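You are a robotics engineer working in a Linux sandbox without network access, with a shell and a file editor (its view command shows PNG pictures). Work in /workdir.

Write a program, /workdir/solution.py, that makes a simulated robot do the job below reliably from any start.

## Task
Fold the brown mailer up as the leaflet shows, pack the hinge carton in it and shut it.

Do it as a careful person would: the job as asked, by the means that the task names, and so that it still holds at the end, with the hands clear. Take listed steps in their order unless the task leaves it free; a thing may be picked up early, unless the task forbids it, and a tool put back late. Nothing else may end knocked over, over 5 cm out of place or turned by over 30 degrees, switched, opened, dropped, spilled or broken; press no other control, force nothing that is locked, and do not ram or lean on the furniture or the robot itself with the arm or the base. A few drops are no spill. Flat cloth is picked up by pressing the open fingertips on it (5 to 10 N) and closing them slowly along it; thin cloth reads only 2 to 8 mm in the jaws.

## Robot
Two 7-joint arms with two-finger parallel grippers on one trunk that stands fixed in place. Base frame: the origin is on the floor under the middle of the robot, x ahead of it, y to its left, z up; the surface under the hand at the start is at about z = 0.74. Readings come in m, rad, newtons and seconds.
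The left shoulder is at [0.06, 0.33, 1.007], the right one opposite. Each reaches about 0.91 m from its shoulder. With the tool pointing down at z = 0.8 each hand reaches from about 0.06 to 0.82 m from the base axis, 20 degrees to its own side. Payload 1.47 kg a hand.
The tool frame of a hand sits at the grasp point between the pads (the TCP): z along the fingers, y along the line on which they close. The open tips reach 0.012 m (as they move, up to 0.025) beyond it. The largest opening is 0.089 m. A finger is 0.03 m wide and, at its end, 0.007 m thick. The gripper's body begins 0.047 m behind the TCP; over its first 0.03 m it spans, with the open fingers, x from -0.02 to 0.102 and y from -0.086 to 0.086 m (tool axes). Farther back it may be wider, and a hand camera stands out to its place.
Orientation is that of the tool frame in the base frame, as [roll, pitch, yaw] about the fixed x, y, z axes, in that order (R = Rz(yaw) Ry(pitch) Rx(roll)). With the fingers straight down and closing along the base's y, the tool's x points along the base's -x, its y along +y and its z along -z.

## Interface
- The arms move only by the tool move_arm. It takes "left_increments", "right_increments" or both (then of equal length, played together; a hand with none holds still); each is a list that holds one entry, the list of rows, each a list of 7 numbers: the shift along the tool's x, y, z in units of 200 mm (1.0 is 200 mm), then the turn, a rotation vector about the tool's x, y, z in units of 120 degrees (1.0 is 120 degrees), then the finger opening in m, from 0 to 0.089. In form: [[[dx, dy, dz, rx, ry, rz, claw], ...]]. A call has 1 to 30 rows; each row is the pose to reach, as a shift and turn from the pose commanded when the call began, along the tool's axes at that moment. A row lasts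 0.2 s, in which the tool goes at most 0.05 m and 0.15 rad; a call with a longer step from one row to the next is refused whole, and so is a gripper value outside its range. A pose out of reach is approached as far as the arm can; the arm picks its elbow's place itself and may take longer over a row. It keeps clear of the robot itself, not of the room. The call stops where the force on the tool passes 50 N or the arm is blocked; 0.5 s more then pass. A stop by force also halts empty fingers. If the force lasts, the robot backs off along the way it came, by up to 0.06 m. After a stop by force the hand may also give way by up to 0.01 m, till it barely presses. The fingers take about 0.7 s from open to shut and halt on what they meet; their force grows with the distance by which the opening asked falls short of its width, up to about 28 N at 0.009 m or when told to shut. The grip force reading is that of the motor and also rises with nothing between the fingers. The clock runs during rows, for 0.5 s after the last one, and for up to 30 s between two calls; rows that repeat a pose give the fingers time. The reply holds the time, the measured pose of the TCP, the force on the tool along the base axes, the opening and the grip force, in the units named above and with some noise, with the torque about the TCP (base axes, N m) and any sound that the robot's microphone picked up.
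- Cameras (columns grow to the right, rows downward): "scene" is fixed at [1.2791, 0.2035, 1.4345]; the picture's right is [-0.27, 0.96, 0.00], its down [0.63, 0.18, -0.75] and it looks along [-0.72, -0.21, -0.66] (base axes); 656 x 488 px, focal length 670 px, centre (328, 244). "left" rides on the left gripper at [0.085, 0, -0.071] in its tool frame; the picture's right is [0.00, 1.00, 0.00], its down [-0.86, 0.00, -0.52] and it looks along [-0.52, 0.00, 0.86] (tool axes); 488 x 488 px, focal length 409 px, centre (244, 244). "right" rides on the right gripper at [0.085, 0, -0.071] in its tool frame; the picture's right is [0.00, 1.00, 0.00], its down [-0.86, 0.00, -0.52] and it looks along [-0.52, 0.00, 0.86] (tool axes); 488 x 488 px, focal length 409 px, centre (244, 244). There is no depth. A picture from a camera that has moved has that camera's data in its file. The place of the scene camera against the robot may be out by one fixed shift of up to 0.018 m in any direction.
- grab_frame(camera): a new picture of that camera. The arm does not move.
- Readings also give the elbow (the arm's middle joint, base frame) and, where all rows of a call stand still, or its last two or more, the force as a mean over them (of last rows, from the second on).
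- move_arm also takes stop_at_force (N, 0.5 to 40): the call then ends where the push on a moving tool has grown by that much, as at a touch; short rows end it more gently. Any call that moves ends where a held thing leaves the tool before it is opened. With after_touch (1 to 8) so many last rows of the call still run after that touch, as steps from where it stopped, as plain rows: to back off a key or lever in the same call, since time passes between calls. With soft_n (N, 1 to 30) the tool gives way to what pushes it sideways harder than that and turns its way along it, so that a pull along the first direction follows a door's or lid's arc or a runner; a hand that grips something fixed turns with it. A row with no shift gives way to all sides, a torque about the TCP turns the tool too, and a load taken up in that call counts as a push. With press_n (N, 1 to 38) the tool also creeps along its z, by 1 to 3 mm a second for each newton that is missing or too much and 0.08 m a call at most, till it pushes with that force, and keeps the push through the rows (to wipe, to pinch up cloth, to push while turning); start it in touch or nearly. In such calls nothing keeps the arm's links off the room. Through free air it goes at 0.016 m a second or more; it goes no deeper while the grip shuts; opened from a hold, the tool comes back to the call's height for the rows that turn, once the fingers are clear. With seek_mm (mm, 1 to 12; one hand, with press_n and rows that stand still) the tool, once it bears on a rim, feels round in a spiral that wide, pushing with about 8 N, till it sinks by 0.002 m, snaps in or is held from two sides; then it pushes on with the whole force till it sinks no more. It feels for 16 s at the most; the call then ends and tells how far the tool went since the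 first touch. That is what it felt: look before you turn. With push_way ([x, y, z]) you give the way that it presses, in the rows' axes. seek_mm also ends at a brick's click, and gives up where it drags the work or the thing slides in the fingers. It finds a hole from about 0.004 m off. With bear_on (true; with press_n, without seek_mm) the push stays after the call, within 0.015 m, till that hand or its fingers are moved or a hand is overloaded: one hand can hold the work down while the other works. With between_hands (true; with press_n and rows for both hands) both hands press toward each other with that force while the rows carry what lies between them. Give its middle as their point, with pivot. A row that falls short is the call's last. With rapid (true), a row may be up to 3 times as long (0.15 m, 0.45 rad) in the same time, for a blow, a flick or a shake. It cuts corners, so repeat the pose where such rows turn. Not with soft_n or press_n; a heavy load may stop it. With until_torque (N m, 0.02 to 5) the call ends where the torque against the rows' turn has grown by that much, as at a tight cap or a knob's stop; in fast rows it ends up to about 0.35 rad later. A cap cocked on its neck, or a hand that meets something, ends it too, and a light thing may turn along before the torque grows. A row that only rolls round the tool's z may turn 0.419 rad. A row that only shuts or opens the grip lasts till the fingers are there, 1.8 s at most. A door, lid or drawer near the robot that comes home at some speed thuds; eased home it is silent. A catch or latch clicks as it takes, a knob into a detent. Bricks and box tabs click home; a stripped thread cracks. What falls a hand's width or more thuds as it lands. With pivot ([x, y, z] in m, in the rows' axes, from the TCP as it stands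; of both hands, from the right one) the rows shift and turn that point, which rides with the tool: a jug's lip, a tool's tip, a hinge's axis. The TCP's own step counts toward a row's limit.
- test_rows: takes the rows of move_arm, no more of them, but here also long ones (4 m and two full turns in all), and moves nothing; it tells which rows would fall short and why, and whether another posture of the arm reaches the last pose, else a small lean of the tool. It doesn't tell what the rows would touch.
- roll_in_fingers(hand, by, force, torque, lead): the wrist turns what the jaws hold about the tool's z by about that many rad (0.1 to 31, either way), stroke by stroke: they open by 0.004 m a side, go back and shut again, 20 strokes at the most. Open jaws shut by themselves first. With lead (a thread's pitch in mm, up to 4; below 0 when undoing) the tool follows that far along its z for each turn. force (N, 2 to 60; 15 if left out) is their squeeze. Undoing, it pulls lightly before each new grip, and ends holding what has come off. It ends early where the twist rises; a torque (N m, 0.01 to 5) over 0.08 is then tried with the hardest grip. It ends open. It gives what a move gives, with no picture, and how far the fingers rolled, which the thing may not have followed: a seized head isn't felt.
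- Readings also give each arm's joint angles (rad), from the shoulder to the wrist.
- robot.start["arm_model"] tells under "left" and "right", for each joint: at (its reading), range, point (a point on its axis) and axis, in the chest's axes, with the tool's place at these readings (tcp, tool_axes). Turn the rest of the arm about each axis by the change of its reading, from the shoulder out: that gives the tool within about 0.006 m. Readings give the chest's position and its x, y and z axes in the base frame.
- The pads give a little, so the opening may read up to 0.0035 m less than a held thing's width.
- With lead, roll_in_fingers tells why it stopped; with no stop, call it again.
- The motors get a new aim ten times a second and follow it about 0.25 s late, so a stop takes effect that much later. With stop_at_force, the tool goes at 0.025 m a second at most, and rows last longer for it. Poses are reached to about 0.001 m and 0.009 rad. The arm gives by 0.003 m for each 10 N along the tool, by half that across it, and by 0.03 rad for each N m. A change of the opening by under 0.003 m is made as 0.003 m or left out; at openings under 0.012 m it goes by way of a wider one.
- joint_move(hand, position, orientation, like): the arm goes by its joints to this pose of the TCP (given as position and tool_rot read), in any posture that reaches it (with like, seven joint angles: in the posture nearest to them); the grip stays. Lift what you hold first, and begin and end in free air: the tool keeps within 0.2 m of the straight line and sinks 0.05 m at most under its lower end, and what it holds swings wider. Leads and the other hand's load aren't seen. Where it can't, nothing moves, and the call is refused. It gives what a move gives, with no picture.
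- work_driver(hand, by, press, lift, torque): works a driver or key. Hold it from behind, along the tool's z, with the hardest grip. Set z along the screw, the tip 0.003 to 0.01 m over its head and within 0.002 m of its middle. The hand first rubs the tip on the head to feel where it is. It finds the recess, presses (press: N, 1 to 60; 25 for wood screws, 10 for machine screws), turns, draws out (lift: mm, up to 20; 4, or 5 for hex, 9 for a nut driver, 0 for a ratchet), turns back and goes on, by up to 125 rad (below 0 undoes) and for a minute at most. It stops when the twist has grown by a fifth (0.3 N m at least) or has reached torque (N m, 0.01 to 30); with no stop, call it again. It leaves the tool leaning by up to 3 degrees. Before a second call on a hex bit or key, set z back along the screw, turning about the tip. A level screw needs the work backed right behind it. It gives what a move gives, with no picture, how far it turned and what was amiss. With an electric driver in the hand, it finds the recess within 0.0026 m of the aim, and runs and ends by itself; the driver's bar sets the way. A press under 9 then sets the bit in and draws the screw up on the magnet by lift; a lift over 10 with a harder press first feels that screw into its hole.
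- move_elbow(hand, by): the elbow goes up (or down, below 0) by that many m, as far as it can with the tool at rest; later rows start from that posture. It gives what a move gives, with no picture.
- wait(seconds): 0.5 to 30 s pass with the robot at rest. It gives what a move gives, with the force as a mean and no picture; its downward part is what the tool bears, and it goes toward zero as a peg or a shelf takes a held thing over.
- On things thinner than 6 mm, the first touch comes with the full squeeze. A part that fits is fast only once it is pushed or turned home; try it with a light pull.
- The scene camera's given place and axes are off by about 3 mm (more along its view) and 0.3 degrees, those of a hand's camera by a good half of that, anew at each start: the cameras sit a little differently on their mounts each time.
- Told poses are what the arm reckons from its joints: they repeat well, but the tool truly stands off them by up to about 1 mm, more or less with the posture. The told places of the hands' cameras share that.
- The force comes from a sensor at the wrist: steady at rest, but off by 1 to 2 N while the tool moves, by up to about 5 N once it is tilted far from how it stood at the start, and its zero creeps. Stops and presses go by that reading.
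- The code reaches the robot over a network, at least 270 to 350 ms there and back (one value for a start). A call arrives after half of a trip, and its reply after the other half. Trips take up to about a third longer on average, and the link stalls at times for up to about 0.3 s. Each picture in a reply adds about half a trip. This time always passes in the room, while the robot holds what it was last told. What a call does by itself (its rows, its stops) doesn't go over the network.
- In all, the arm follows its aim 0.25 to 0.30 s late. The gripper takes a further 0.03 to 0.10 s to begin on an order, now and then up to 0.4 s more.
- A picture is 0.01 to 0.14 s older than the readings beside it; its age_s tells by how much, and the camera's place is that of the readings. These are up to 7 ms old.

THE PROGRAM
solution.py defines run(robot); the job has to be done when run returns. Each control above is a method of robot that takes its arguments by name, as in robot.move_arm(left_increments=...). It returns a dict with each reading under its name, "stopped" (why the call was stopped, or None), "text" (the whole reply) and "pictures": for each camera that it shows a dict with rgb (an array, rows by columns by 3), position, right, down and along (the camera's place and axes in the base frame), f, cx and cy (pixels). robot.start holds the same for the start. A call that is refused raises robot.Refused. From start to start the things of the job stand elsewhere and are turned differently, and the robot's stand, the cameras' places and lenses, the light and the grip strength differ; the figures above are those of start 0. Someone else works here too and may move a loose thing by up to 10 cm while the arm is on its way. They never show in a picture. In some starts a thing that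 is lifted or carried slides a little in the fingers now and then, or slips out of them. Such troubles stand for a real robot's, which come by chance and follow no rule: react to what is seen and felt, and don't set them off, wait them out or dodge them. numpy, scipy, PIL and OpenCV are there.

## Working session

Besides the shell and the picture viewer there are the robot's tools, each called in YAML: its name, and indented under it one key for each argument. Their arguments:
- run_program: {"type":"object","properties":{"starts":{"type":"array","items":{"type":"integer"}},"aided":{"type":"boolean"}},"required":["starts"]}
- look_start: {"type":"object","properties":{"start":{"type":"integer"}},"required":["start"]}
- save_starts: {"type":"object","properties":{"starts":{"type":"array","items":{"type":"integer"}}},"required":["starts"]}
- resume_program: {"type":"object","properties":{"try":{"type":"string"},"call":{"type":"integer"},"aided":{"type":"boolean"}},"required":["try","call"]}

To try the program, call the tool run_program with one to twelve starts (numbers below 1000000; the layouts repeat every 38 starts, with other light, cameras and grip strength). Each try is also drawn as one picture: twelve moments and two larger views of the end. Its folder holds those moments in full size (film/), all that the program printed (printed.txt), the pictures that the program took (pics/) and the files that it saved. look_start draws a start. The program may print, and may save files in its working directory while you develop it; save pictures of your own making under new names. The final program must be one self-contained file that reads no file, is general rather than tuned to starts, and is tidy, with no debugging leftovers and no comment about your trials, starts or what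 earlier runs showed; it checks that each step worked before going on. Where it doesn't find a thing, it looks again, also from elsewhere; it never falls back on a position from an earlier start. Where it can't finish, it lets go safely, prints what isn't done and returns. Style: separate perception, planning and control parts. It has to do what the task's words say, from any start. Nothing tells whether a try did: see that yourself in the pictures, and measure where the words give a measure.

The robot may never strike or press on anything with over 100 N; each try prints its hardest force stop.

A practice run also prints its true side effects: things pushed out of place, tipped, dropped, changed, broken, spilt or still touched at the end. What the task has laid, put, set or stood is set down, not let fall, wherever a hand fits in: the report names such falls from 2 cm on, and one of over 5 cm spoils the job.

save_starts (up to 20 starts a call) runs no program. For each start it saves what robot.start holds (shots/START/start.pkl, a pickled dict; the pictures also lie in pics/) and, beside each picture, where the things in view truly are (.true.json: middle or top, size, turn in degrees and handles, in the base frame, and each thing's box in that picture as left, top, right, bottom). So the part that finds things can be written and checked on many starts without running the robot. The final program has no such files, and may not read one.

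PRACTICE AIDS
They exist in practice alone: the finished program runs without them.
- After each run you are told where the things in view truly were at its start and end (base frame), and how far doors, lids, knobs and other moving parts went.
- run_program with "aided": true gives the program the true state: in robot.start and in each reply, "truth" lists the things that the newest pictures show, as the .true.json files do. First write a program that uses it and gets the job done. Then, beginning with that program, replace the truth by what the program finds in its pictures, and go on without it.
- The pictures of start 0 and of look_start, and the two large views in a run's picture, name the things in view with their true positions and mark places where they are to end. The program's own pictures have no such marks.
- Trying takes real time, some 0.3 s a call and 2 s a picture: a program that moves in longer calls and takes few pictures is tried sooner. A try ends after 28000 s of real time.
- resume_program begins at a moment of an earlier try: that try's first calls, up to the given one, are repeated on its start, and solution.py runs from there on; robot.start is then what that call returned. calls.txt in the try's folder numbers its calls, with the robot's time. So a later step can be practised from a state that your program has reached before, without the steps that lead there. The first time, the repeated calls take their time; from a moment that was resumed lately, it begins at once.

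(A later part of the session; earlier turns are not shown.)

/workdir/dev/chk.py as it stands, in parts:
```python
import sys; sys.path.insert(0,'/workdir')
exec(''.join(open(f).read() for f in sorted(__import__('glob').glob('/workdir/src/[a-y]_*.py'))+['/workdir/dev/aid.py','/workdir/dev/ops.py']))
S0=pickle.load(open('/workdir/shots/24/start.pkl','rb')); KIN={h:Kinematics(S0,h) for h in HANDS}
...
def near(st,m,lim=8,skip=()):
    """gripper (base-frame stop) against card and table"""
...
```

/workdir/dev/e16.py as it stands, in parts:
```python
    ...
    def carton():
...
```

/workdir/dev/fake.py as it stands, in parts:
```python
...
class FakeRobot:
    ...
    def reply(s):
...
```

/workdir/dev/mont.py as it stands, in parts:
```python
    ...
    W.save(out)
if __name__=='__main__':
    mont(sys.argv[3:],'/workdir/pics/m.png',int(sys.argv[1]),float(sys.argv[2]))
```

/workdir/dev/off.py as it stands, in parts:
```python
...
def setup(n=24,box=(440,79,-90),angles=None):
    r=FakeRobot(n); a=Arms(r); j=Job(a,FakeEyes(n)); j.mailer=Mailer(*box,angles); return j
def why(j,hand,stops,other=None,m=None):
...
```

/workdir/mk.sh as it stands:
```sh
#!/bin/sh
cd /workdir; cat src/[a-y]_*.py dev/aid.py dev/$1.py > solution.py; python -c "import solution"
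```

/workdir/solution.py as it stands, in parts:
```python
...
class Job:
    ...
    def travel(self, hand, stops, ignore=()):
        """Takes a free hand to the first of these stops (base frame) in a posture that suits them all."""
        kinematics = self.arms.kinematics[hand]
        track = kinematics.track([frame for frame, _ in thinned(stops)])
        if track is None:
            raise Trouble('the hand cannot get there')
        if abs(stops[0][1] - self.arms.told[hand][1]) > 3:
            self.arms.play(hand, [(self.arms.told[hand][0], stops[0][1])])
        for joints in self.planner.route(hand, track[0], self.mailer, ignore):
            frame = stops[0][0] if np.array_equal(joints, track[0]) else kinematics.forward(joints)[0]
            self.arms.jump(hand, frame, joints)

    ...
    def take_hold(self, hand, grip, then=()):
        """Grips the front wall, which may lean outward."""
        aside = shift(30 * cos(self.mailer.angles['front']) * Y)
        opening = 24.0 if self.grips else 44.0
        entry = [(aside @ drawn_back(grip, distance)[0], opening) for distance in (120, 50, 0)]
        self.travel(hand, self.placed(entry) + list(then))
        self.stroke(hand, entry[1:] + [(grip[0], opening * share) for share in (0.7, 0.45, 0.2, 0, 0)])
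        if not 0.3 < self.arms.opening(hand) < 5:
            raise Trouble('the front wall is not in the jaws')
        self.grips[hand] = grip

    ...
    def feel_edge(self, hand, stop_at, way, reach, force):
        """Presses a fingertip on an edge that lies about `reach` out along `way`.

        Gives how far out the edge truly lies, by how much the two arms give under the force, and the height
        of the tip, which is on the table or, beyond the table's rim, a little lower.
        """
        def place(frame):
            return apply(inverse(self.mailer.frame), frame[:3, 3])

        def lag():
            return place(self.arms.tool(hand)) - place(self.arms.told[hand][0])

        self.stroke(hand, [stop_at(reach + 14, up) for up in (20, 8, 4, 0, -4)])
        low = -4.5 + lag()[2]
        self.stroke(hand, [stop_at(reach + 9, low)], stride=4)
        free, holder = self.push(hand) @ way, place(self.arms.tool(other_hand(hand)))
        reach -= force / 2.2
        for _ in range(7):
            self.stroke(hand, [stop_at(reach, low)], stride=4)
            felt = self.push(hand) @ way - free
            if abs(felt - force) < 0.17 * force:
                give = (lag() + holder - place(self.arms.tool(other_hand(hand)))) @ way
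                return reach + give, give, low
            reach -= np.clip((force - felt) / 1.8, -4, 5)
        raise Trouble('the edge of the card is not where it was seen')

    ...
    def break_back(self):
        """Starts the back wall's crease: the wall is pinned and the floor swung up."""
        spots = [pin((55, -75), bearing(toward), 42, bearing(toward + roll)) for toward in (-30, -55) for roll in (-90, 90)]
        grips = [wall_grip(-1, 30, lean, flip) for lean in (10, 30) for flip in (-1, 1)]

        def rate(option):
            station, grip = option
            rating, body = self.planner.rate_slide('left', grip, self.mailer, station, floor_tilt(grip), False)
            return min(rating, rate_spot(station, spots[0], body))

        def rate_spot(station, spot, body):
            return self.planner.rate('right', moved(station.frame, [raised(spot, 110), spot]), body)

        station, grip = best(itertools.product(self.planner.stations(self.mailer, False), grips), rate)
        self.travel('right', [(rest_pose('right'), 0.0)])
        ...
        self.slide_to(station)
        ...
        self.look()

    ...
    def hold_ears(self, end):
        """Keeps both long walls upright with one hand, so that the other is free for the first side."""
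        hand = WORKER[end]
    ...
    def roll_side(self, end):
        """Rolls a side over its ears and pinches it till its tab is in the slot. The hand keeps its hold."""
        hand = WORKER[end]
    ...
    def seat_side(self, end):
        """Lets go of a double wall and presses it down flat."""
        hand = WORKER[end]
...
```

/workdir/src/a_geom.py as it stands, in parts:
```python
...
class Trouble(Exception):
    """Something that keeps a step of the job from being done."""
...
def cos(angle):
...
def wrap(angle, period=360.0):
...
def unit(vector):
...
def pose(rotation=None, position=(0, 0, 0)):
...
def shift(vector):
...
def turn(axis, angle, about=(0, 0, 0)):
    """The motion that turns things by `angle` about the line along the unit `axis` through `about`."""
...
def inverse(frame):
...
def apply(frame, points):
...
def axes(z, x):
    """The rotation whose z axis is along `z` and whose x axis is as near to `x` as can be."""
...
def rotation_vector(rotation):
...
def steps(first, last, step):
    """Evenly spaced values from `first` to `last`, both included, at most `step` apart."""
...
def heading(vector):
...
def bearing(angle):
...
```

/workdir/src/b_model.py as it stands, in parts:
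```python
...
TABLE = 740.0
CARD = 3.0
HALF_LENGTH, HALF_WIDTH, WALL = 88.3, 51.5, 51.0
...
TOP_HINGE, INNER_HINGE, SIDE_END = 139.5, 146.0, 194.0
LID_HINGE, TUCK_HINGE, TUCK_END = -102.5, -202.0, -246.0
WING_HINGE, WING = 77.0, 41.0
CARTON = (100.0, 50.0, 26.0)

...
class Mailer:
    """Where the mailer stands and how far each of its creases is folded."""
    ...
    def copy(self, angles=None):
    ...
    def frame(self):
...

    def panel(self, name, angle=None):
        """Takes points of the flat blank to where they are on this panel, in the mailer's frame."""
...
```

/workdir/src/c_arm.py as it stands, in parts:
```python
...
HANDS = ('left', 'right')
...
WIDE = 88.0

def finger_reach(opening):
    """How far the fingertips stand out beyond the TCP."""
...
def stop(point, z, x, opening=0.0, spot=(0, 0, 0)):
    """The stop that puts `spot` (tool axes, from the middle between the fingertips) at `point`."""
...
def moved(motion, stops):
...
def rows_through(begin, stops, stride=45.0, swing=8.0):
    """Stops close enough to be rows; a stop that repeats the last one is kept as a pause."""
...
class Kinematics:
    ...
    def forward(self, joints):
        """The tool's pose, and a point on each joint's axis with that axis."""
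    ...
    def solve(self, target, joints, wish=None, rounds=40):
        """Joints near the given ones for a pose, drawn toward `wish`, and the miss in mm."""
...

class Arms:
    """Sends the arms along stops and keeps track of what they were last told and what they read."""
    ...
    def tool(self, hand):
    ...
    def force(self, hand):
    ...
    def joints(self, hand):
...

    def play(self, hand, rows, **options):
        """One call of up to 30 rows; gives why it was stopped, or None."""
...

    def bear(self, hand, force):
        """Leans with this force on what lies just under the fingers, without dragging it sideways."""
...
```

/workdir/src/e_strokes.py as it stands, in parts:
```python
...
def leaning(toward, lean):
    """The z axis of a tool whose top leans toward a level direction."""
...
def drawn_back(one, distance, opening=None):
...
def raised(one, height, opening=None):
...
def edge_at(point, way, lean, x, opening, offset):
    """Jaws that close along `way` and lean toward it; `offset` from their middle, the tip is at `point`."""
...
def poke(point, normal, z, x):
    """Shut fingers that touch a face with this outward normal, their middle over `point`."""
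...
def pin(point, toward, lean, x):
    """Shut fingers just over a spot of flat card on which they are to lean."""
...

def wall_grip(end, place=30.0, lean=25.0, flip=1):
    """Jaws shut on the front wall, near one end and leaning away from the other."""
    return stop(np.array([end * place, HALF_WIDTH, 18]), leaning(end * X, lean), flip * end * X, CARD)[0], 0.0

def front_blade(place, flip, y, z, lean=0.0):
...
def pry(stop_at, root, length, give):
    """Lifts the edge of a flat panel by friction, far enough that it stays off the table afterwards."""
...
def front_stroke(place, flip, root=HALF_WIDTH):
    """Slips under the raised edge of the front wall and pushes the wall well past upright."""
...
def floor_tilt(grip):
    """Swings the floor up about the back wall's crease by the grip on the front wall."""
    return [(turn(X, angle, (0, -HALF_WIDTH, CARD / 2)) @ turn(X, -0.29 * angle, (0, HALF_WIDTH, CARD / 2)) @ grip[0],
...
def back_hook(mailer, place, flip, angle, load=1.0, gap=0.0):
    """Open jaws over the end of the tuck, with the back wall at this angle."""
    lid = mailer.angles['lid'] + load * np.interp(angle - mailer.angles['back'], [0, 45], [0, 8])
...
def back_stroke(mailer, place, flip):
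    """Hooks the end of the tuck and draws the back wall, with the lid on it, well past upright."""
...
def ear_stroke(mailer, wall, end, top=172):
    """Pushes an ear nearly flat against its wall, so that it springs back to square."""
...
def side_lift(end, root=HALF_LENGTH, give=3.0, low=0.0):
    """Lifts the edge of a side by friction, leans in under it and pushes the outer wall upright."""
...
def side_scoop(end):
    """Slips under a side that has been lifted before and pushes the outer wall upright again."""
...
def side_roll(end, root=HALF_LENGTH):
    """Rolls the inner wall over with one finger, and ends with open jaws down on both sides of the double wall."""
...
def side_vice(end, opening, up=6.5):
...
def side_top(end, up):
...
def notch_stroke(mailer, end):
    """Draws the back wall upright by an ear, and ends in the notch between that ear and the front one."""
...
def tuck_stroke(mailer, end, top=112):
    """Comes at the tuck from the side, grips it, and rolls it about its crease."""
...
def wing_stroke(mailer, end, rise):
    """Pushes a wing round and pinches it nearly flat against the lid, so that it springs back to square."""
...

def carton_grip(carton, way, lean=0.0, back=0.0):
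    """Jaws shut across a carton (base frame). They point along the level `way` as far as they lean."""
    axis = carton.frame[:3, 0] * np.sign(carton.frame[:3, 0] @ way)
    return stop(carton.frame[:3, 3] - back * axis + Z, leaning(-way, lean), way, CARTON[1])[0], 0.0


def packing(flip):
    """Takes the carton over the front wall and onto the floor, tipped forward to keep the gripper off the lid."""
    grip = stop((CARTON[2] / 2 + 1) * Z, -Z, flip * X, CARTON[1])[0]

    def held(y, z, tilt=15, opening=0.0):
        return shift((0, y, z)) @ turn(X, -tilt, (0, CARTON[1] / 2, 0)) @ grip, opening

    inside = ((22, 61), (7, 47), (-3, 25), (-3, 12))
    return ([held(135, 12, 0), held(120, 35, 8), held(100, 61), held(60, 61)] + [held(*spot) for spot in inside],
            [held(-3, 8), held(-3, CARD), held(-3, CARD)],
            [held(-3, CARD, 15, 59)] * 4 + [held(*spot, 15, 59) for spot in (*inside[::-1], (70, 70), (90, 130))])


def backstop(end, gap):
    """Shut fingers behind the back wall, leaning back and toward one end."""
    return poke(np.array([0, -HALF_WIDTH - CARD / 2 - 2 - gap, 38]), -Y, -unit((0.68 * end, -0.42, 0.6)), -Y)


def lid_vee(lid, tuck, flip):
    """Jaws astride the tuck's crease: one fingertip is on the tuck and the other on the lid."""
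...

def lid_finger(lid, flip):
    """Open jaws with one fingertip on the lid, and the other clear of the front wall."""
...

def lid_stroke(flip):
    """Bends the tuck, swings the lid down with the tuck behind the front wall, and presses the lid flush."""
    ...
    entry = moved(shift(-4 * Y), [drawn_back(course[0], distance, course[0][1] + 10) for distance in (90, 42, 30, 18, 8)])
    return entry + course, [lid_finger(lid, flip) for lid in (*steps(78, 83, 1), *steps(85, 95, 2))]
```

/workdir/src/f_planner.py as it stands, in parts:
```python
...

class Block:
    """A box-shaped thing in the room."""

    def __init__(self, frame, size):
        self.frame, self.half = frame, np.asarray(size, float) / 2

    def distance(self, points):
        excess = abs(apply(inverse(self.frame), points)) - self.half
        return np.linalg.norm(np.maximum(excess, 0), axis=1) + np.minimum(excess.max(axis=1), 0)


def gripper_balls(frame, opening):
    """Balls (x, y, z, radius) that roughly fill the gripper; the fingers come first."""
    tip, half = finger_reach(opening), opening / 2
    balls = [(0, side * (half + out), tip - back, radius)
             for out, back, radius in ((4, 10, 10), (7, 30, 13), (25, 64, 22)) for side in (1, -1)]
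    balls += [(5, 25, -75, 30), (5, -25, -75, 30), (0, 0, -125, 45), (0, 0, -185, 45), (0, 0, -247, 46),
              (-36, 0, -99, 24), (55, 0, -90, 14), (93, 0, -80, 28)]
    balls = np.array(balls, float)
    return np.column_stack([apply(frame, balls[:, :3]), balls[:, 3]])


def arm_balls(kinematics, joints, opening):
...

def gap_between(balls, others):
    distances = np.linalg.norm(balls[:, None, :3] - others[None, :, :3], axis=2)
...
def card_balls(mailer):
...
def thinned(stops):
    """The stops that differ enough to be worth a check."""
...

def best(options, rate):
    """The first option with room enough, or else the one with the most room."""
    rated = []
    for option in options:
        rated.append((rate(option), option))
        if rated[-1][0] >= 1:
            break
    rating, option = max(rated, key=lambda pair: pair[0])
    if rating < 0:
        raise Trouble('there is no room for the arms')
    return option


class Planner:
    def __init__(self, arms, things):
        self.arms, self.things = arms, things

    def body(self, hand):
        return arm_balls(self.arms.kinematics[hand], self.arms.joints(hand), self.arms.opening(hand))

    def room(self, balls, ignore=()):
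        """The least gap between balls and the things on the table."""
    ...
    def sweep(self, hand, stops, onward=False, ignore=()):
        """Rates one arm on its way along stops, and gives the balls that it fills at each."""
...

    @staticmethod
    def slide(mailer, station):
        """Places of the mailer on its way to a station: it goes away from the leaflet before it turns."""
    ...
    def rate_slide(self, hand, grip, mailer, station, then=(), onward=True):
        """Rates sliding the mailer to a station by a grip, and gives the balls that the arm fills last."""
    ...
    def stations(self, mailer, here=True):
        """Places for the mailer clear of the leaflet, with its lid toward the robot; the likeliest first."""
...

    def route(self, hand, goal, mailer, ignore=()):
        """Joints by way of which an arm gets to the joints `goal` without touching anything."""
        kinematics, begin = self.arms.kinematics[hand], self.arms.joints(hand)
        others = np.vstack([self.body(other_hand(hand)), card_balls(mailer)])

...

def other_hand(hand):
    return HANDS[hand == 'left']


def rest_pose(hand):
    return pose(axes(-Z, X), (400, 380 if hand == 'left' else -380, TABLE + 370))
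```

View /workdir/pics/m.png

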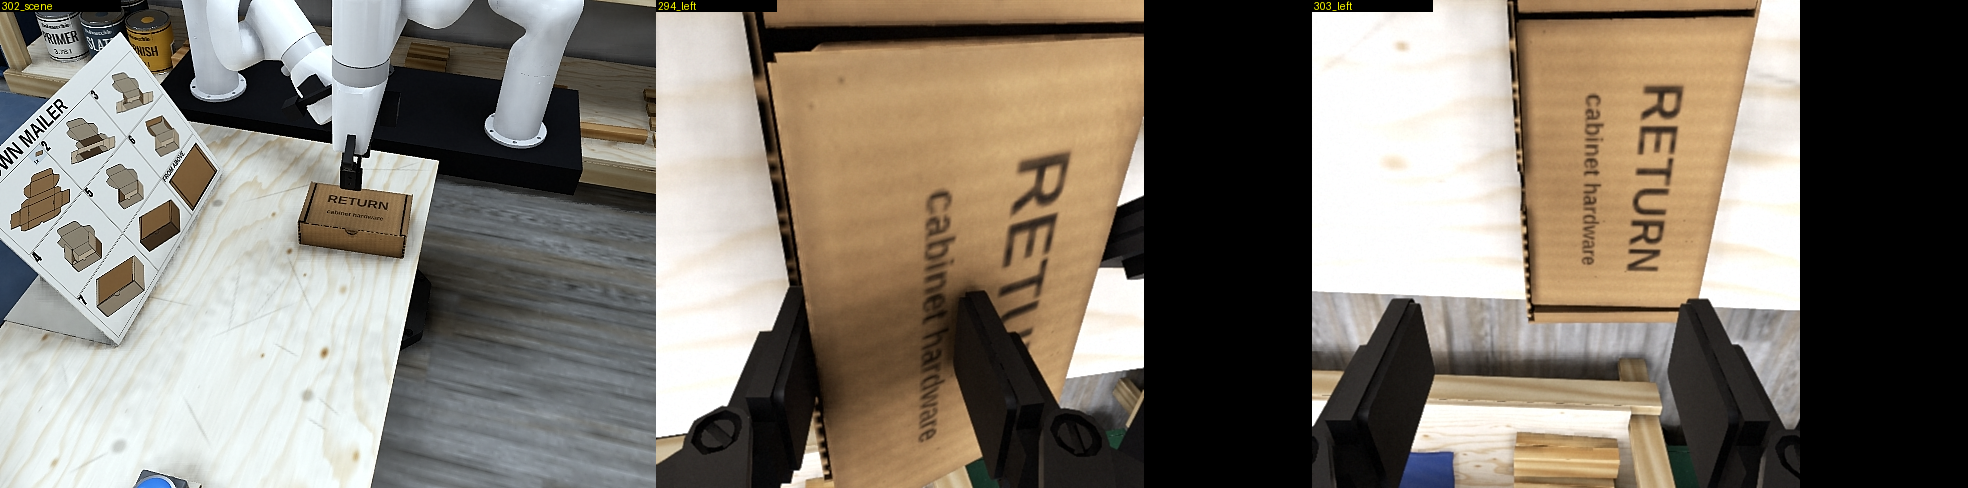

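```bash
cd /workdir && cp -r src old/src_ctx5a && python - <<'EOF'
s=open('/workdir/src/e_strokes.py').read()
s=s.replace("(*steps(78, 83, 1), *steps(85, 95, 2))","(*steps(78, 83, 1), *steps(85, 93, 2))")
a=s.index("def carton_grip("); b=s.index("def packing(")
s=s[:a]+'''def carton_grip(carton, way, lean=0.0, back=0.0):
    """Jaws shut across a carton (base frame). They point along the level `way` as far as they lean."""
    axis = carton.frame[:3, 0] * np.sign(carton.frame[:3, 0] @ way)
    tip = carton.frame[:3, 3] - back * axis + 11 * np.tan(np.radians(lean)) * way + (1 + lean / 20) * Z
    return stop(tip, leaning(-way, lean), way, CARTON[1])[0], 0.0


def carton_turn(carton, end, angle, way):
    """How a carton turns when one of its ends is pushed away along `way`."""
    axis = end * carton.frame[:3, 0]
    return turn(Z, angle * np.sign(np.cross(axis, way)[2]), carton.frame[:3, 3] - 21 * axis)


def carton_nudge(carton, end, angle, way):
    """Pushes one end of a carton away with the fingertips, to turn it (base frame)."""
    normal = -carton.frame[:3, 1] * np.sign(carton.frame[:3, 1] @ way)
    point = apply(carton.frame, (38 * end, 0, -1)) + CARTON[1] / 2 * normal
    motions = [carton_turn(carton, end, part, way) for part in steps(0, angle, 5)]
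    push = [poke(apply(motion, point), motion[:3, :3] @ normal, leaning(-way, 42), way) for motion in motions]
    entry, leave = moved(shift(-15 * way), [push[0], push[-1]])
    return [raised(entry, 70), entry] + push + [leave, raised(leave, 70)]


'''+s[b:]
s=s.replace('''def wall_grip(end, place=30.0, lean=25.0, flip=1):''','''def wall_grip(end, lean=8.0, flip=1):''').replace("np.array([end * place, HALF_WIDTH, 18])","np.array([end * 32, HALF_WIDTH, 18])")
s=s.replace('''    inside = ((22, 61), (7, 47), (-3, 25), (-3, 12))
    return ([held(135, 12, 0), held(120, 35, 8), held(100, 61), held(60, 61)] + [held(*spot) for spot in inside],
            [held(-3, 8), held(-3, CARD), held(-3, CARD)],''','''    inside = ((22, 64), (8, 49), (-3, 26), (-3, 16))
    return ([held(135, 10, 0), held(120, 35, 8), held(100, 65), held(60, 65)] + [held(*spot) for spot in inside],
            [held(-3, CARD - 1)],''')
open('/workdir/src/e_strokes.py','w').write(s)

s=open('/workdir/src/c_arm.py').read()
a=s.index("    def play(self"); b=s.index("    def bear(self")
s=s[:a]+'''    def call(self, control, **arguments):
        try:
            self.reply = control(**arguments)
        except self.robot.Refused as refusal:
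            raise Trouble(str(refusal)) from refusal

    def play(self, hand, rows, **options):
        """One call of up to 30 rows; gives why it was stopped, or None."""
        def increment(frame, opening):
            step = inverse(self.told[hand][0]) @ frame
            spin = np.degrees(rotation_vector(step[:3, :3]))
            return [float(value) for value in (*step[:3, 3] / 200, *spin / 120, opening / 1000)]

        self.call(self.robot.move_arm, **{hand + '_increments': [[increment(*row) for row in rows]]}, **options)
        self.told[hand] = (self.tool(hand), rows[-1][1]) if self.reply['stopped'] else rows[-1]
        return self.reply['stopped']

    def move(self, hand, stops, stride=45.0, laden=False):
        """Goes along stops. Card that hinges between the pads ends a call, but not the move; a lost load does."""
        while stops:
            rows = rows_through(self.told[hand], stops, stride)
            stopped = self.play(hand, rows[:30])
            if stopped and (laden or 'left the tool' not in stopped):
                raise Trouble(stopped)
            row = re.search(r'row (\\d+)', stopped or '')
            stops = rows[int(row[1]) if row else 30:]
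            if stopped and not stops:
                self.play(hand, rows_through(self.told[hand], rows[-1:]))

    def jump(self, hand, frame, joints):
        """Goes by the joints to a pose, in the posture nearest to `joints`."""
        self.call(self.robot.joint_move, hand=hand, position=(frame[:3, 3] / 1000).tolist(), like=joints.tolist(),
                  orientation=Rotation.from_matrix(frame[:3, :3]).as_euler('xyz').tolist())
        self.told[hand] = (self.tool(hand) if self.reply['stopped'] else frame, self.told[hand][1])
        if self.reply['stopped']:
            raise Trouble(self.reply['stopped'])

'''+s[b:]
open('/workdir/src/c_arm.py','w').write(s)
EOF
python - <<'EOF'
import pickle
S=pickle.load(open('/workdir/shots/0/start.pkl','rb')); print({k:(v if k!='rgb' else v.shape) for k,v in S['pictures']['left'].items()}); print([k for k in S])
import json
for n in range(38):
    th=[]
    for c in ('scene','left','right'):
        d=json.load(open(f'/workdir/shots/{n}/pics/000_{c}.true.json')); th+=d if isinstance(d,list) else d.get('things',d)
    T={t['name']:t for t in th}; S=pickle.load(open('/workdir/shots/%d/start.pkl'%n,'rb'))
    l=T.get('mailer leaflet'); m=T.get('brown mailer')
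    print(n,l and (l['centre'][:2],l['yaw']),m['centre'][:2],round((m['yaw'])%360-180),S['left_position'],S['right_position'],[round(x,1) for x in S['pictures']['scene']['position']])
EOF
```

```text
{'position': array([0.3523, 0.1524, 1.1072]), 'right': array([-0.e+00,  1.e+00, -8.e-04]), 'down': array([8.558e-01, 5.000e-04, 5.173e-01]), 'along': array([ 5.173e-01, -7.000e-04, -8.558e-01]), 'f': 409.0, 'cx': 244.0, 'cy': 244.0, 'age_s': 0.03, 'rgb': (488, 488, 3)}
['stopped', 'text', 'clock', 'left_position', 'left_tool_rot', 'left_contact_force', 'left_wrist_torque', 'left_opening', 'left_finger_force', 'left_joint angles', 'left_elbow', 'right_position', 'right_tool_rot', 'right_contact_force', 'right_wrist_torque', 'right_opening', 'right_finger_force', 'right_joint angles', 'right_elbow', 'chest position', 'chest axes', 'pictures', 'arm_model']
0 ([0.55, -0.304], 180.0) [0.587, 0.049] -4 [0.4372, 0.1525, 1.0371] [0.567, -0.2313, 0.9933] [np.float64(1.3), np.float64(0.2), np.float64(1.4)]
1 None [0.656, 0.236] -24 [0.4635, 0.3661, 0.9858] [0.5155, -0.573, 0.9973] [np.float64(1.3), np.float64(0.4), np.float64(1.4)]
2 ([0.6, -0.354], 180.0) [0.612, 0.033] -6 [0.4265, 0.1798, 1.0112] [0.4288, -0.1744, 1.0795] [np.float64(1.0), np.float64(0.4), np.float64(1.5)]
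3 ([0.543, -0.396], 179.0) [0.59, -0.043] -10 [0.4359, 0.1558, 1.027] [0.4148, -0.2039, 1.0342] [np.float64(1.2), np.float64(0.3), np.float64(1.3)]
4 ([0.619, -0.233], -176.0) [0.533, 0.128] -2 [0.4022, 0.2277, 1.0714] [0.4995, -0.095, 0.9993] [np.float64(1.2), np.float64(0.4), np.float64(1.4)]
5 ([0.565, -0.197], 179.0) [0.514, 0.163] -28 [0.4008, 0.2318, 1.0817] [0.3752, -0.1116, 1.0679] [np.float64(1.0), np.float64(0.4), np.float64(1.6)]
6 ([0.561, -0.297], -179.0) [0.549, 0.071] 28 [0.4582, 0.233, 1.0657] [0.4825, -0.2291, 1.0022] [np.float64(1.2), np.float64(0.4), np.float64(1.4)]
7 ([0.55, -0.304], 180.0) [0.588, 0.042] -18 [0.4318, 0.1668, 1.0554] [0.4279, -0.176, 1.0136] [np.float64(1.2), np.float64(0.4), np.float64(1.4)]
8 ([0.6, -0.204], 180.0) [0.583, 0.188] 5 [0.4459, 0.2936, 0.9837] [0.4505, -0.105, 1.0406] [np.float64(1.2), np.float64(0.3), np.float64(1.5)]
9 ([0.57, -0.298], -179.0) [0.571, 0.079] 32 [0.4385, 0.2495, 1.0575] [0.4439, -0.13, 0.9979] [np.float64(1.2), np.float64(0.5), np.float64(1.3)]
10 ([0.55, -0.304], 180.0) [0.59, 0.07] -34 [0.5285, 0.206, 0.9752] [0.4472, -0.1188, 0.9973] [np.float64(1.2), np.float64(0.4), np.float64(1.3)]
11 ([0.55, -0.154], 180.0) [0.536, 0.232] 28 [0.4486, 0.4577, 1.0044] [0.4612, -0.0405, 1.0176] [np.float64(1.3), np.float64(0.8), np.float64(1.7)]
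12 None [0.622, 0.167] -7 [0.388, 0.2526, 1.0668] [0.4931, -0.6113, 0.9754] [np.float64(1.5), np.float64(0.6), np.float64(2.2)]
13 ([0.55, -0.304], 180.0) [0.517, 0.046] -20 [0.4009, 0.2311, 1.0813] [0.4291, -0.1725, 1.0566] [np.float64(1.1), np.float64(0.3), np.float64(1.5)]
14 None [0.636, 0.238] -16 [0.3869, 0.3031, 1.0813] [0.5192, -0.5659, 0.9882] [np.float64(1.2), np.float64(0.5), np.float64(1.5)]
15 ([0.55, -0.254], 180.0) [0.444, 0.098] -31 [0.3845, 0.2574, 1.0826] [0.53, -0.0947, 0.9926] [np.float64(1.3), np.float64(0.7), np.float64(1.5)]
16 ([0.55, -0.304], 180.0) [0.543, 0.054] 4 [0.4377, 0.1507, 1.065] [0.443, -0.1354, 1.0401] [np.float64(1.1), np.float64(0.4), np.float64(1.5)]
17 ([0.55, -0.304], 180.0) [0.563, 0.032] 32 [0.4079, 0.2193, 1.0443] [0.3673, -0.1356, 1.0747] [np.float64(1.0), np.float64(0.3), np.float64(1.6)]
18 ([0.55, -0.254], 180.0) [0.503, 0.088] -24 [0.3995, 0.2347, 1.0376] [0.4487, -0.1136, 1.0313] [np.float64(-0.2), np.float64(0.4), np.float64(1.7)]
19 ([0.55, -0.204], 180.0) [0.518, 0.156] 0 [0.4068, 0.2198, 1.053] [0.4539, -0.0901, 1.0051] [np.float64(1.2), np.float64(0.4), np.float64(1.4)]
20 ([0.55, -0.304], 180.0) [0.567, 0.058] 5 [0.4302, 0.1703, 1.0181] [0.4203, -0.1939, 1.0572] [np.float64(1.3), np.float64(0.4), np.float64(1.8)]
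21 ([0.55, -0.204], 180.0) [0.525, 0.146] -4 [0.3979, 0.2362, 1.041] [0.4536, -0.0923, 1.0439] [np.float64(1.0), np.float64(0.5), np.float64(1.5)]
22 ([0.54, -0.303], 180.0) [0.59, 0.059] -32 [0.4134, 0.2077, 1.0509] [0.4368, -0.1523, 1.0222] [np.float64(-0.2), np.float64(0.3), np.float64(1.7)]
23 ([0.55, -0.304], 180.0) [0.557, 0.088] 4 [0.4377, 0.2452, 1.0817] [0.4342, -0.1602, 1.0252] [np.float64(1.2), np.float64(0.5), np.float64(1.3)]
24 ([0.55, -0.304], 180.0) [0.566, 0.059] 1 [0.4171, 0.2019, 1.0294] [0.4277, -0.1775, 1.0662] [np.float64(1.2), np.float64(0.2), np.float64(1.5)]
25 ([0.603, -0.201], -179.0) [0.651, 0.168] -33 [0.4652, 0.2799, 0.9868] [0.386, -0.0663, 1.0727] [np.float64(1.3), np.float64(0.5), np.float64(1.8)]
26 ([0.554, -0.302], 180.0) [0.566, 0.087] -12 [0.418, 0.199, 1.0769] [0.4286, -0.1745, 1.0751] [np.float64(1.3), np.float64(0.2), np.float64(1.4)]
27 ([0.592, -0.252], -180.0) [0.544, 0.103] -9 [0.482, 0.2292, 0.9869] [0.4469, -0.1196, 1.0363] [np.float64(1.2), np.float64(0.5), np.float64(1.4)]
28 ([0.55, -0.354], 180.0) [0.496, 0.002] -7 [0.4246, 0.1831, 1.0375] [0.4038, -0.225, 1.066] [np.float64(0.9), np.float64(0.3), np.float64(1.5)]
29 ([0.55, -0.254], 180.0) [0.611, 0.126] 1 [0.411, 0.2126, 1.0435] [0.444, -0.1311, 1.0283] [np.float64(1.1), np.float64(0.6), np.float64(1.4)]
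30 ([0.55, -0.304], 180.0) [0.613, 0.053] -17 [0.4358, 0.1567, 1.0424] [0.4219, -0.1912, 1.0099] [np.float64(1.1), np.float64(0.5), np.float64(1.4)]
31 ([0.615, -0.247], 180.0) [0.615, 0.117] -9 [0.5005, 0.2058, 0.9732] [0.4489, -0.1121, 0.9754] [np.float64(1.3), np.float64(0.5), np.float64(1.8)]
32 ([0.65, -0.154], 180.0) [0.635, 0.216] -8 [0.5153, 0.3244, 1.0153] [0.4889, -0.05, 0.9809] [np.float64(1.3), np.float64(0.5), np.float64(1.8)]
33 ([0.55, -0.354], 180.0) [0.516, -0.019] -54 [0.3837, 0.0801, 1.0828] [0.5361, -0.2514, 0.9955] [np.float64(-0.0), np.float64(0.1), np.float64(1.5)]
34 ([0.65, -0.154], 180.0) [0.614, 0.223] 4 [0.3982, 0.3552, 1.0718] [0.4571, -0.0739, 1.0008] [np.float64(1.1), np.float64(0.6), np.float64(1.5)]
35 ([0.55, -0.304], 180.0) [0.592, 0.082] 7 [0.4236, 0.1867, 1.0816] [0.5838, -0.2319, 0.9781] [np.float64(1.1), np.float64(0.3), np.float64(1.6)]
36 ([0.564, -0.347], 180.0) [0.581, 0.005] -5 [0.4389, 0.1465, 1.0202] [0.4262, -0.1792, 1.0401] [np.float64(1.4), np.float64(0.4), np.float64(1.6)]
37 ([0.54, -0.399], -180.0) [0.58, -0.028] -31 [0.4337, 0.1615, 1.0108] [0.4959, -0.3081, 0.9911] [np.float64(0.0), np.float64(0.2), np.float64(1.4)]
```

```bash
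cd /workdir && python - <<'EOF'
s=open('/workdir/src/e_strokes.py').read()
a=s.index("def lid_vee("); b=s.index("def lid_finger(")
s=s[:a]+'''def lid_vee(lid, tuck, flip, slack=0.0):
    """Jaws astride the tuck's crease: one fingertip is on the tuck and the other on the lid, or `slack` off it."""
    mailer = Mailer(0, 0, 0, {'back': 90, 'lid': lid, 'tuck': tuck})
    panel, lean = mailer.panel('lid'), np.interp(lid, [0, 66], [-24, 12])
    point = apply(mailer.panel('tuck'), (0, TUCK_HINGE - np.interp(lid, [0, 40, 66, 77], [29, 28, 23, 19]), 1.0))
    opening = (point - panel[:3, 3]) @ panel[:3, 2] / cos(lid - lean) + slack
    return edge_at(point, Y, lean, flip * X, opening, opening / 2)


'''+s[b:]
a=s.index("def lid_stroke(")
s=s[:a]+'''def lid_stroke(mailer, flip):
    """Bends the tuck, swings the lid down with the tuck behind the front wall, and presses the lid flush."""
    def bent(lid):
        return np.interp(lid, [0, 25, 52, 66, 77], [100, 104, 127, 127, 115])

    begin, tuck = np.clip(mailer.angles['lid'], 0, 48), min(mailer.angles['tuck'], 70) - 10
    entry = [lid_vee(begin, angle, flip, np.interp(angle, [tuck, 92, 100], [22, 9, 4]))
             for angle in steps(tuck, bent(begin), 9)]
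    return ([drawn_back(entry[0], 70)] + entry + [lid_vee(lid, bent(lid), flip, -1) for lid in steps(begin, 77, 3.5)],
            [lid_finger(lid, flip) for lid in (*steps(78, 83, 1), *steps(85, 93, 2))])
'''
open('/workdir/src/e_strokes.py','w').write(s)

s=open('/workdir/src/b_model.py').read()
s=s.replace('''    def panel(self, name, angle=None):''','''    def offset(self, other):
        """About how far the corners of the floor lie from those of another mailer."""
        return np.hypot(self.x - other.x, self.y - other.y) + 2 * abs(wrap(self.yaw - other.yaw))

    def held_by(self, tool):
        """The mailer with its front wall brought between the jaws of this tool."""
        across = tool[:3, 1] * np.sign(tool[:3, 1] @ self.frame[:3, 1])
        along = bearing(heading(across) - 90)
        middle = tool[:3, 3] - HALF_WIDTH * across + ((self.frame[:3, 3] - tool[:3, 3]) @ along) * along
        return Mailer(middle[0], middle[1], heading(along), self.angles | {'front': 90.0})

    def panel(self, name, angle=None):''')
s+='''

class Block:
    """A box-shaped thing in the room."""

    def __init__(self, frame, size):
        self.frame, self.half = frame, np.asarray(size, float) / 2

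    def distance(self, points):
        excess = abs(apply(inverse(self.frame), points)) - self.half
        return np.linalg.norm(np.maximum(excess, 0), axis=1) + np.minimum(excess.max(axis=1), 0)


def carton_at(x, y, yaw, floor=0.0):
    return Block(shift((x, y, TABLE + floor + CARTON[2] / 2)) @ turn(Z, yaw), CARTON)


def leaflet_at(x, foot, yaw=0.0):
    """The leaflet stands on its long edge, whose middle is at (x, foot), and leans back to the right."""
    return Block(shift((x, foot, TABLE)) @ turn(Z, yaw) @ turn(X, 31.8) @ shift(LEAFLET[2] / 2 * Z), LEAFLET)
'''
s=s.replace("CARTON = (100.0, 50.0, 26.0)","CARTON, LEAFLET = (100.0, 50.0, 26.0), (420.0, 6.0, 312.0)")
open('/workdir/src/b_model.py','w').write(s)

s=open('/workdir/src/f_planner.py').read()
a=s.index("class Block:"); b=s.index("def gripper_balls"); c=s.index("def gap_between")
balls=s[b:c]
s=s[:a]+s[c:]
t=open('/workdir/src/c_arm.py').read()
t=t.replace("class Arms:",balls+"class Arms:")
t=t.replace('''    def call(self, control''','''    def body(self, hand):
        return arm_balls(self.kinematics[hand], self.joints(hand), self.opening(hand))

    def call(self, control''')
t=t.replace('''def finger_reach(''','''def other_hand(hand):
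    return HANDS[hand == 'left']


def finger_reach(''')
open('/workdir/src/c_arm.py','w').write(t)
s=s.replace('''def other_hand(hand):
    return HANDS[hand == 'left']


''','')
s=s.replace('''    def __init__(self, arms, things):
        self.arms, self.things = arms, things

    def body(self, hand):
        return arm_balls(self.arms.kinematics[hand], self.arms.joints(hand), self.arms.opening(hand))
''','''    def __init__(self, arms):
        self.arms, self.things = arms, {}
''').replace("self.body(other_hand(hand))","self.arms.body(other_hand(hand))")
s=s.replace('''def best(options, rate):
    """The first option with room enough, or else the one with the most room."""
    rated = []
    for option in options:
        rated.append((rate(option), option))
        if rated[-1][0] >= 1:
            break
    rating, option = max(rated, key=lambda pair: pair[0])
    if rating < 0:
        raise Trouble('there is no room for the arms')
    return option
''','''def rated(options, rate):
    """The first option with room enough, or else the one with the most room, after its rating."""
    found = -np.inf, None
    for option in options:
        found = max(found, (rate(option), option), key=lambda pair: pair[0])
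        if found[0] >= 1:
            break
    return found


def best(options, rate):
    rating, option = rated(options, rate)
    if rating < 0:
        raise Trouble('there is no room for the arms')
    return option
''')
s=s.replace('''    @staticmethod
    def slide(''','''    def rate_pair(self, hand, stops, resting):
        """Rates a stroke while the other hand stays at the last of the stops `resting`."""
        rating, bodies = self.sweep(other_hand(hand), resting)
        return rating if rating < 0 else min(rating, self.rate(hand, stops, bodies[-1]))

    @staticmethod
    def slide(''')
s=s.replace('''    def route(self''','''    def rate_carton(self, hand, stops, mailer):
        """Rates a stroke at the carton, which has to keep clear of the mailer."""
        others = np.vstack([self.arms.body(other_hand(hand)), card_balls(mailer)])
        return self.rate(hand, rows_through(stops[0], stops[1:]), others, ('carton',))

    def rate_carry(self, hand, carton, stops, mailer):
        """Rates taking the carton along stops, the first of which grips it."""
        held = inverse(stops[0][0]) @ carton.frame
        centres = np.vstack([apply(frame @ held, (-25 * X, 25 * X)) for frame, _ in rows_through(stops[0], stops[1:])])
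        balls = np.column_stack([centres, np.full(len(centres), 33)])
        gaps = [min(self.room(pair, ('carton',)), gap_between(pair, card_balls(mailer))) for pair in balls.reshape(-1, 2, 4)]
        return min(1 + (min(gaps) - min(gaps[0] - 3, 20)) / 20,
                   self.rate_carton(hand, [raised(stops[0], 60, WIDE), *stops], mailer))

    def far_grip(self, carton, mailer):
        """The rating, hand and stop of the best grip with a leaning tool. The jaws may turn the carton a little."""
        def grips():
            for skew, lean in ((0, 0), (0, 22), (0, 35), (12, 35), (12, 47), (22, 35), (22, 45), (12, 57)):
                for hand in HANDS:
                    straight = heading(carton.frame[:3, 3] - self.arms.kinematics[hand].shoulder)
                    off = wrap(heading(carton.frame[:3, 0]) - straight, 180)
                    for sign in (1, -1) if skew else (1,):
                        yield hand, carton_grip(carton, bearing(straight + off - sign * np.sign(off) * skew), lean, 8)

        return rated(grips(), lambda one: self.rate_carton(one[0], [raised(one[1], 60, WIDE), (one[1][0], WIDE)], mailer))

    def fetch(self, carton, hand, grip, mailer):
        """Stops that bring the carton from a grip to a place in front of the mailer."""
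        def ways():
            side = -1 if hand == 'left' else 1
            for ahead, aside, yaw in itertools.product((205, 235), (-20, -70, 20), (45, 25, 65)):
                here = carton.frame[:3, 3]
                there = np.array([mailer.x + ahead, mailer.y + aside, here[2]])
                motion = shift(there - here) @ turn(Z, wrap(side * yaw - heading(grip[0][:3, 0])), here)
                last, = moved(motion, [grip])
                for detour in ([], moved(shift((there - here) * (0.2, 0.6, 0)), [grip])):
                    yield [grip] + moved(shift(7 * Z), [grip, *detour, last]) + [last]

        return best(ways(), lambda stops: self.rate_carry(hand, carton, stops, mailer))

    def nudge(self, carton, mailer):
        """The rating, hand and stops of a push that turns the carton so that it can be gripped."""
        def rate(option):
            hand, stops, motion = option
            rating = self.rate_carton(hand, stops, mailer)
            return rating if rating < 0 else min(rating, self.far_grip(Block(motion @ carton.frame, CARTON), mailer)[0])

        ways = [(hand, bearing(heading(carton.frame[:3, 3] - self.arms.kinematics[hand].shoulder) + aside))
                for aside in (0, -15) for hand in HANDS]
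        return rated([(hand, carton_nudge(carton, end, angle, way), carton_turn(carton, end, angle, way))
                      for angle in (35, 55) for hand, way in ways for end in (1, -1)], rate)

    def route(self''')
s+='''

def viewpoint(target, side, distance=380.0):
    """The tool, pointing down, with its camera aimed at a target from the level direction `side`."""
    rotation = axes(-Z, side)
    return pose(rotation, target - rotation @ (np.array([85, 0, -71]) + distance * unit((-0.42, 0, 0.91)))), WIDE
'''
open('/workdir/src/f_planner.py','w').write(s)
EOF
cat > src/g_job.py <<'EOF'


# ----------------------------------------------------------------------------------------------
# Control. With the lid toward the robot, each hand works on the end of the mailer on its side
# while the other holds the front wall.
# ----------------------------------------------------------------------------------------------

WORKER = {1: 'right', -1: 'left'}
END = {'right': 1, 'left': -1}


class Hands:
    """The moves that all steps share. Stops are in the mailer's frame unless said otherwise."""

    def __init__(self, arms, eyes):
        self.arms, self.eyes, self.planner = arms, eyes, Planner(arms)
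        self.mailer = None
        self.holds = {}

    @property
    def holder(self):
        return next((hand for hand, hold in self.holds.items() if hold == 'wall'), None)

    def placed(self, stops):
        return moved(self.mailer.frame, stops)

    def where(self, hand):
        return inverse(self.mailer.frame) @ self.arms.told[hand][0], self.arms.told[hand][1]

    def push(self, hand):
        return self.mailer.frame[:3, :3].T @ self.arms.force(hand)

    def stroke(self, hand, stops, **options):
        self.arms.move(hand, self.placed(stops), **options)

    def travel(self, hand, stops, ignore=()):
        """Takes a free hand to the first of these stops (base frame) in a posture that suits them all."""
        kinematics = self.arms.kinematics[hand]
        track = kinematics.track([frame for frame, _ in thinned(stops)])
        if track is None:
            raise Trouble('the hand cannot get there')
        if abs(stops[0][1] - self.arms.told[hand][1]) > 3:
            self.arms.play(hand, [(self.arms.told[hand][0], stops[0][1])])
        for joints in self.planner.route(hand, track[0], self.mailer, ignore):
            frame = stops[0][0] if np.array_equal(joints, track[0]) else kinematics.forward(joints)[0]
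            self.arms.jump(hand, frame, joints)

    def park(self, hand):
        if np.linalg.norm(self.arms.tool(hand)[:3, 3] - rest_pose(hand)[:3, 3]) > 20:
            self.travel(hand, [(rest_pose(hand), self.arms.told[hand][1])])

    def view(self, hand, target, sides):
        """Aims the camera of a free hand at a point, from the first of these bearings that it can."""
        other = self.arms.body(other_hand(hand))
        self.travel(hand, [best([viewpoint(target, bearing(side), distance) for distance in (400, 470) for side in sides],
                                lambda one: self.planner.rate(hand, [one], other))])

    def watch(self, hand):
        self.view(hand, self.mailer.frame[:3, 3], [-END[hand] * side for side in (60, 90, 30, 120)])

    def look(self, changes=None):
        """Finds the mailer anew; `changes` are the angles that the last stroke should have left."""
        if self.holder and self.arms.opening(self.holder) < 0.3:
            self.let_go(self.holder)
        expected = self.mailer.copy(changes)
        if self.holder:
            expected = expected.held_by(self.arms.tool(self.holder))
        for hand in (None, *(hand for hand in HANDS if hand not in self.holds)):
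            if hand:
                self.watch(hand)
            found = self.eyes.mailer(expected, changes or {}, bool(self.holder))
            if found:
                self.mailer = found
                return
        raise Trouble('the mailer is not to be seen')

    def check_place(self):
        """A mailer that no hand holds may have been moved."""
        if not self.holds:
            planned = self.mailer
            self.look()
            if planned.offset(self.mailer) > 25:
                raise Trouble('the mailer has been moved')

    def reach(self, hand, stops, then=()):
        self.travel(hand, self.placed(stops) + list(then))
        self.check_place()

    def bear_on(self, hand, spot, force):
        self.reach(hand, [raised(spot, 110), spot])
        self.holds[hand] = 'press'
        self.stroke(hand, [raised(spot, 110), raised(spot, 12), spot])
        self.arms.bear(hand, force)

    def let_go(self, hand):
        """Takes the load off a hand, opens it if it grips something, and draws it back."""
        hold, opening = self.holds.pop(hand, None), self.arms.opening(hand)
        if hold in ('wall', 'side') or opening > self.arms.told[hand][1] + 1:
            opening = min(WIDE, opening + {'wall': 17 if self.holds else 29, 'side': 50}.get(hold, 20))
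        here = self.arms.tool(hand), opening
        self.arms.move(hand, [here] * 3 + [drawn_back(here, 12), drawn_back(here, 120)])

    def clear_off(self):
        """Lets go of everything and takes both hands out of the way, the one that does not hold first."""
        for hand in sorted(HANDS, key=lambda hand: hand in self.holds):
            if hand in self.holds or self.arms.tool(hand)[2, 3] < TABLE + 220:
                self.let_go(hand)
        for hand in HANDS:
            self.park(hand)

    def take_hold(self, hand, grip, then=()):
        """Grips the front wall, which may lean outward."""
        aside = shift(30 * cos(self.mailer.angles['front']) * Y)
        opening = 24.0 if self.holder else 44.0
        entry = [(aside @ drawn_back(grip, distance)[0], opening) for distance in (120, 50, 0)]
        self.reach(hand, entry, then)
        self.stroke(hand, entry + [(grip[0], opening * share) for share in (0.7, 0.45, 0.2, 0, 0)])
        self.holds[hand] = 'wall'
        if not 0.3 < self.arms.opening(hand) < 5:
            raise Trouble('the front wall is not in the jaws')

    def hold_with(self, hand):
        """Has this hand hold the front wall, and the other let go."""
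        if self.holds.get(hand) != 'wall':
            if hand in self.holds:
                self.let_go(hand)
            other = self.arms.body(other_hand(hand))
            self.take_hold(hand, best([wall_grip(END[hand], lean, flip) for flip in (1, -1) for lean in (8, 25)],
                                      lambda grip: self.planner.rate(hand, self.placed([drawn_back(grip, 120), grip]), other)))
        if other_hand(hand) in self.holds:
            self.let_go(other_hand(hand))

    def slide_to(self, station):
        if station is not self.mailer:
            grip = self.where(self.holder)
            self.arms.move(self.holder, [(place.frame @ grip[0], 0.0) for place in self.planner.slide(self.mailer, station)])
            self.mailer = station
            self.look()
            if not self.holder or station.offset(self.mailer) > 30:
                raise Trouble('the mailer has slipped in the fingers')

    def set_up(self, hand, strokes, then=lambda station: 1):
        """Has the other hand hold the mailer where this one has room for one of the strokes, and says for which."""
        holder = other_hand(hand)
        self.hold_with(holder)
        grip = self.where(holder)

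        def rate(option):
            station, variant = option
            rating, body = self.planner.rate_slide(holder, grip, self.mailer, station)
            if rating >= 0:
                rating = min(rating, self.planner.rate(hand, moved(station.frame, strokes[variant]), body))
            return rating if rating < 0 else min(rating, then(station))

        station, variant = best(itertools.product(self.planner.stations(self.mailer), strokes), rate)
        if station is not self.mailer:
            self.park(hand)
            self.slide_to(station)
        return variant

    def feel_edge(self, hand, stop_at, way, reach, force):
        """Presses a fingertip on an edge that lies about `reach` out along `way`.

        Gives how far out the edge truly lies, by how much the two arms give under the force, and the height
        of the tip, which is on the table or, beyond the table's rim, a little lower.
        """
        def place(frame):
            return apply(inverse(self.mailer.frame), frame[:3, 3])

        def lag():
            return place(self.arms.tool(hand)) - place(self.arms.told[hand][0])

        self.stroke(hand, [stop_at(reach + 14, up) for up in (20, 8, 4, 0, -4)])
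        low = -4.5 + lag()[2]
        self.stroke(hand, [stop_at(reach + 9, low)], stride=4)
        free, holder = self.push(hand) @ way, place(self.arms.tool(other_hand(hand)))
        reach -= force / 2.2
        for _ in range(7):
            self.stroke(hand, [stop_at(reach, low)], stride=4)
            felt = self.push(hand) @ way - free
            if abs(felt - force) < 0.17 * force:
                give = (lag() + holder - place(self.arms.tool(other_hand(hand)))) @ way
                return reach + give, give, low
            reach -= np.clip((force - felt) / 1.8, -4, 5)
        raise Trouble('the edge of the card is not where it was seen')


class Job(Hands):
    """The steps of the leaflet, the packing and the shutting."""

    def survey(self):
        """Finds the things, and learns how the cameras sit from views of the flat blank."""
        for hand in HANDS:
            frame = self.arms.told[hand][0]
            self.arms.move(hand, [(shift(max(0, TABLE + 380 - frame[2, 3]) * Z) @ frame, WIDE)])
        self.mailer, things = self.eyes.survey()
        self.planner.things = things

    def fold_front(self):
        """One hand pins the floor while the other lifts the front wall by its edge and folds it up."""
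        def whole(place, flip):
            return [front_blade(place, flip, 115, 110), front_blade(place, flip, 110, 0)] + front_stroke(place, flip)

        place, flip = best(itertools.product((30, -30), (1, -1)),
                           lambda option: self.planner.rate('left', self.placed(whole(*option))))
        swept = np.vstack(self.planner.sweep('left', self.placed(whole(place, flip)))[1])
        spots = [pin((place, -15), bearing(toward), lean, bearing(toward + roll))
                 for lean, rolls in ((20, (0, 90, -90)), (33, (90, -90)), (45, (90, -90)))
                 for toward in (-90, -125, -155) for roll in rolls]
        spot = best(spots, lambda one: self.planner.rate('right', self.placed([raised(one, 110), one]), swept))
        self.travel('left', self.placed(whole(place, flip)))
        self.bear_on('right', spot, 26)
        blade, root = functools.partial(front_blade, place, flip), HALF_WIDTH
        if self.mailer.angles['front'] < 14:
            edge, give, _ = self.feel_edge('left', blade, Y, HALF_WIDTH + WALL, 14)
            root = edge - WALL
            self.stroke('left', pry(blade, root, WALL, give))
        self.stroke('left', front_stroke(place, flip, root))
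        self.let_go('right')
        self.look({'front': 78})

    def break_back(self):
        """Starts the back wall's crease: the wall is pinned and the floor swung up."""
        spots = [pin((55, -75), bearing(toward), 42, bearing(toward + roll)) for toward in (-30, -55) for roll in (-90, 90)]
        grips = [wall_grip(-1, lean, flip) for lean in (10, 30) for flip in (-1, 1)]

        def rate_spot(station, spot, body):
            return self.planner.rate('right', moved(station.frame, [raised(spot, 110), spot]), body)

        def rate(option):
            station, grip = option
            rating, body = self.planner.rate_slide('left', grip, self.mailer, station, floor_tilt(grip), False)
            return rating if rating < 0 else min(rating, rated(spots, lambda spot: rate_spot(station, spot, body))[0])

        station, grip = best(itertools.product(self.planner.stations(self.mailer, False), grips), rate)
        tilt = floor_tilt(grip)
        self.park('right')
        self.take_hold('left', grip, [(place.frame @ grip[0], 0.0) for place in self.planner.slide(self.mailer, station)]
                       + moved(station.frame, tilt))
        self.slide_to(station)
        tilt = floor_tilt(self.where('left'))
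        body = self.planner.sweep('left', self.placed(tilt), True)[1][-1]
        self.bear_on('right', best(spots, lambda spot: rate_spot(self.mailer, spot, body)), 24)
        self.stroke('left', tilt + tilt[:5:-2] + [tilt[6]])
        self.let_go('right')
        self.stroke('left', tilt[5::-1])
        self.look({'back': 29})

    def fold_back(self):
        """One hand pins a side while the other draws the back wall up by the tuck."""
        self.hold_with('left')
        grip, stroke = self.where('left'), back_stroke(self.mailer, 35, -1)

        def rate(option):
            station, spot = option
            rating, _ = self.planner.rate_slide('left', grip, self.mailer, station)
            return rating if rating < 0 else min(rating, self.planner.rate_pair(
                'left', moved(station.frame, stroke), moved(station.frame, [raised(spot, 110), spot])))

        spots = [pin((122, 10), X, 45, roll * Y) for roll in (1, -1)]
        station, spot = best(itertools.product(self.planner.stations(self.mailer), spots), rate)
        self.slide_to(station)
        self.bear_on('right', spot, 18)
        self.let_go('left')
        self.reach('left', stroke)
        self.stroke('left', stroke)
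        self.look({'back': 70, 'front': 82})

    def fold_ear(self, wall, end):
        hand = WORKER[end]
        self.set_up(hand, {0: sum(ear_stroke(self.mailer, wall, end), [])})
        there, back = ear_stroke(self.mailer, wall, end)
        self.reach(hand, there + back)
        self.stroke(hand, there)
        self.stroke(hand, back)
        self.look({(wall + ' ear', end): 88} | ({'back': 52} if wall == 'back' else {}))

    def lift_side(self, end):
        hand = WORKER[end]
        blade = functools.partial(side_blade, end, 25)
        whole = [blade(SIDE_END + 14, 90), *sum(side_lift(end), [])]
        self.set_up(hand, {0: whole})
        self.reach(hand, whole)
        edge, give, low = self.feel_edge(hand, blade, end * X, SIDE_END, 6)
        for stroke in side_lift(end, edge - SIDE_END + HALF_LENGTH, give, low):
            self.stroke(hand, stroke)
        self.look({('outer', end): 42, ('top', end): 11})

    def hold_ears(self, end):
        """Keeps both long walls upright with one hand, so that the other is free for the first side."""
        def rate_rolls(station):
            return min(self.planner.rate_pair(WORKER[side], moved(station.frame, side_scoop(side) + side_roll(side)),
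                                              moved(station.frame, [side_vice(-side, 9)])) for side in (1, -1))

        hand = WORKER[end]
        self.set_up(hand, {0: notch_stroke(self.mailer, end)}, rate_rolls)
        stroke = notch_stroke(self.mailer, end)
        self.reach(hand, stroke)
        free = self.push(hand)
        self.stroke(hand, stroke)
        self.holds[hand] = 'press'
        for _ in range(2):
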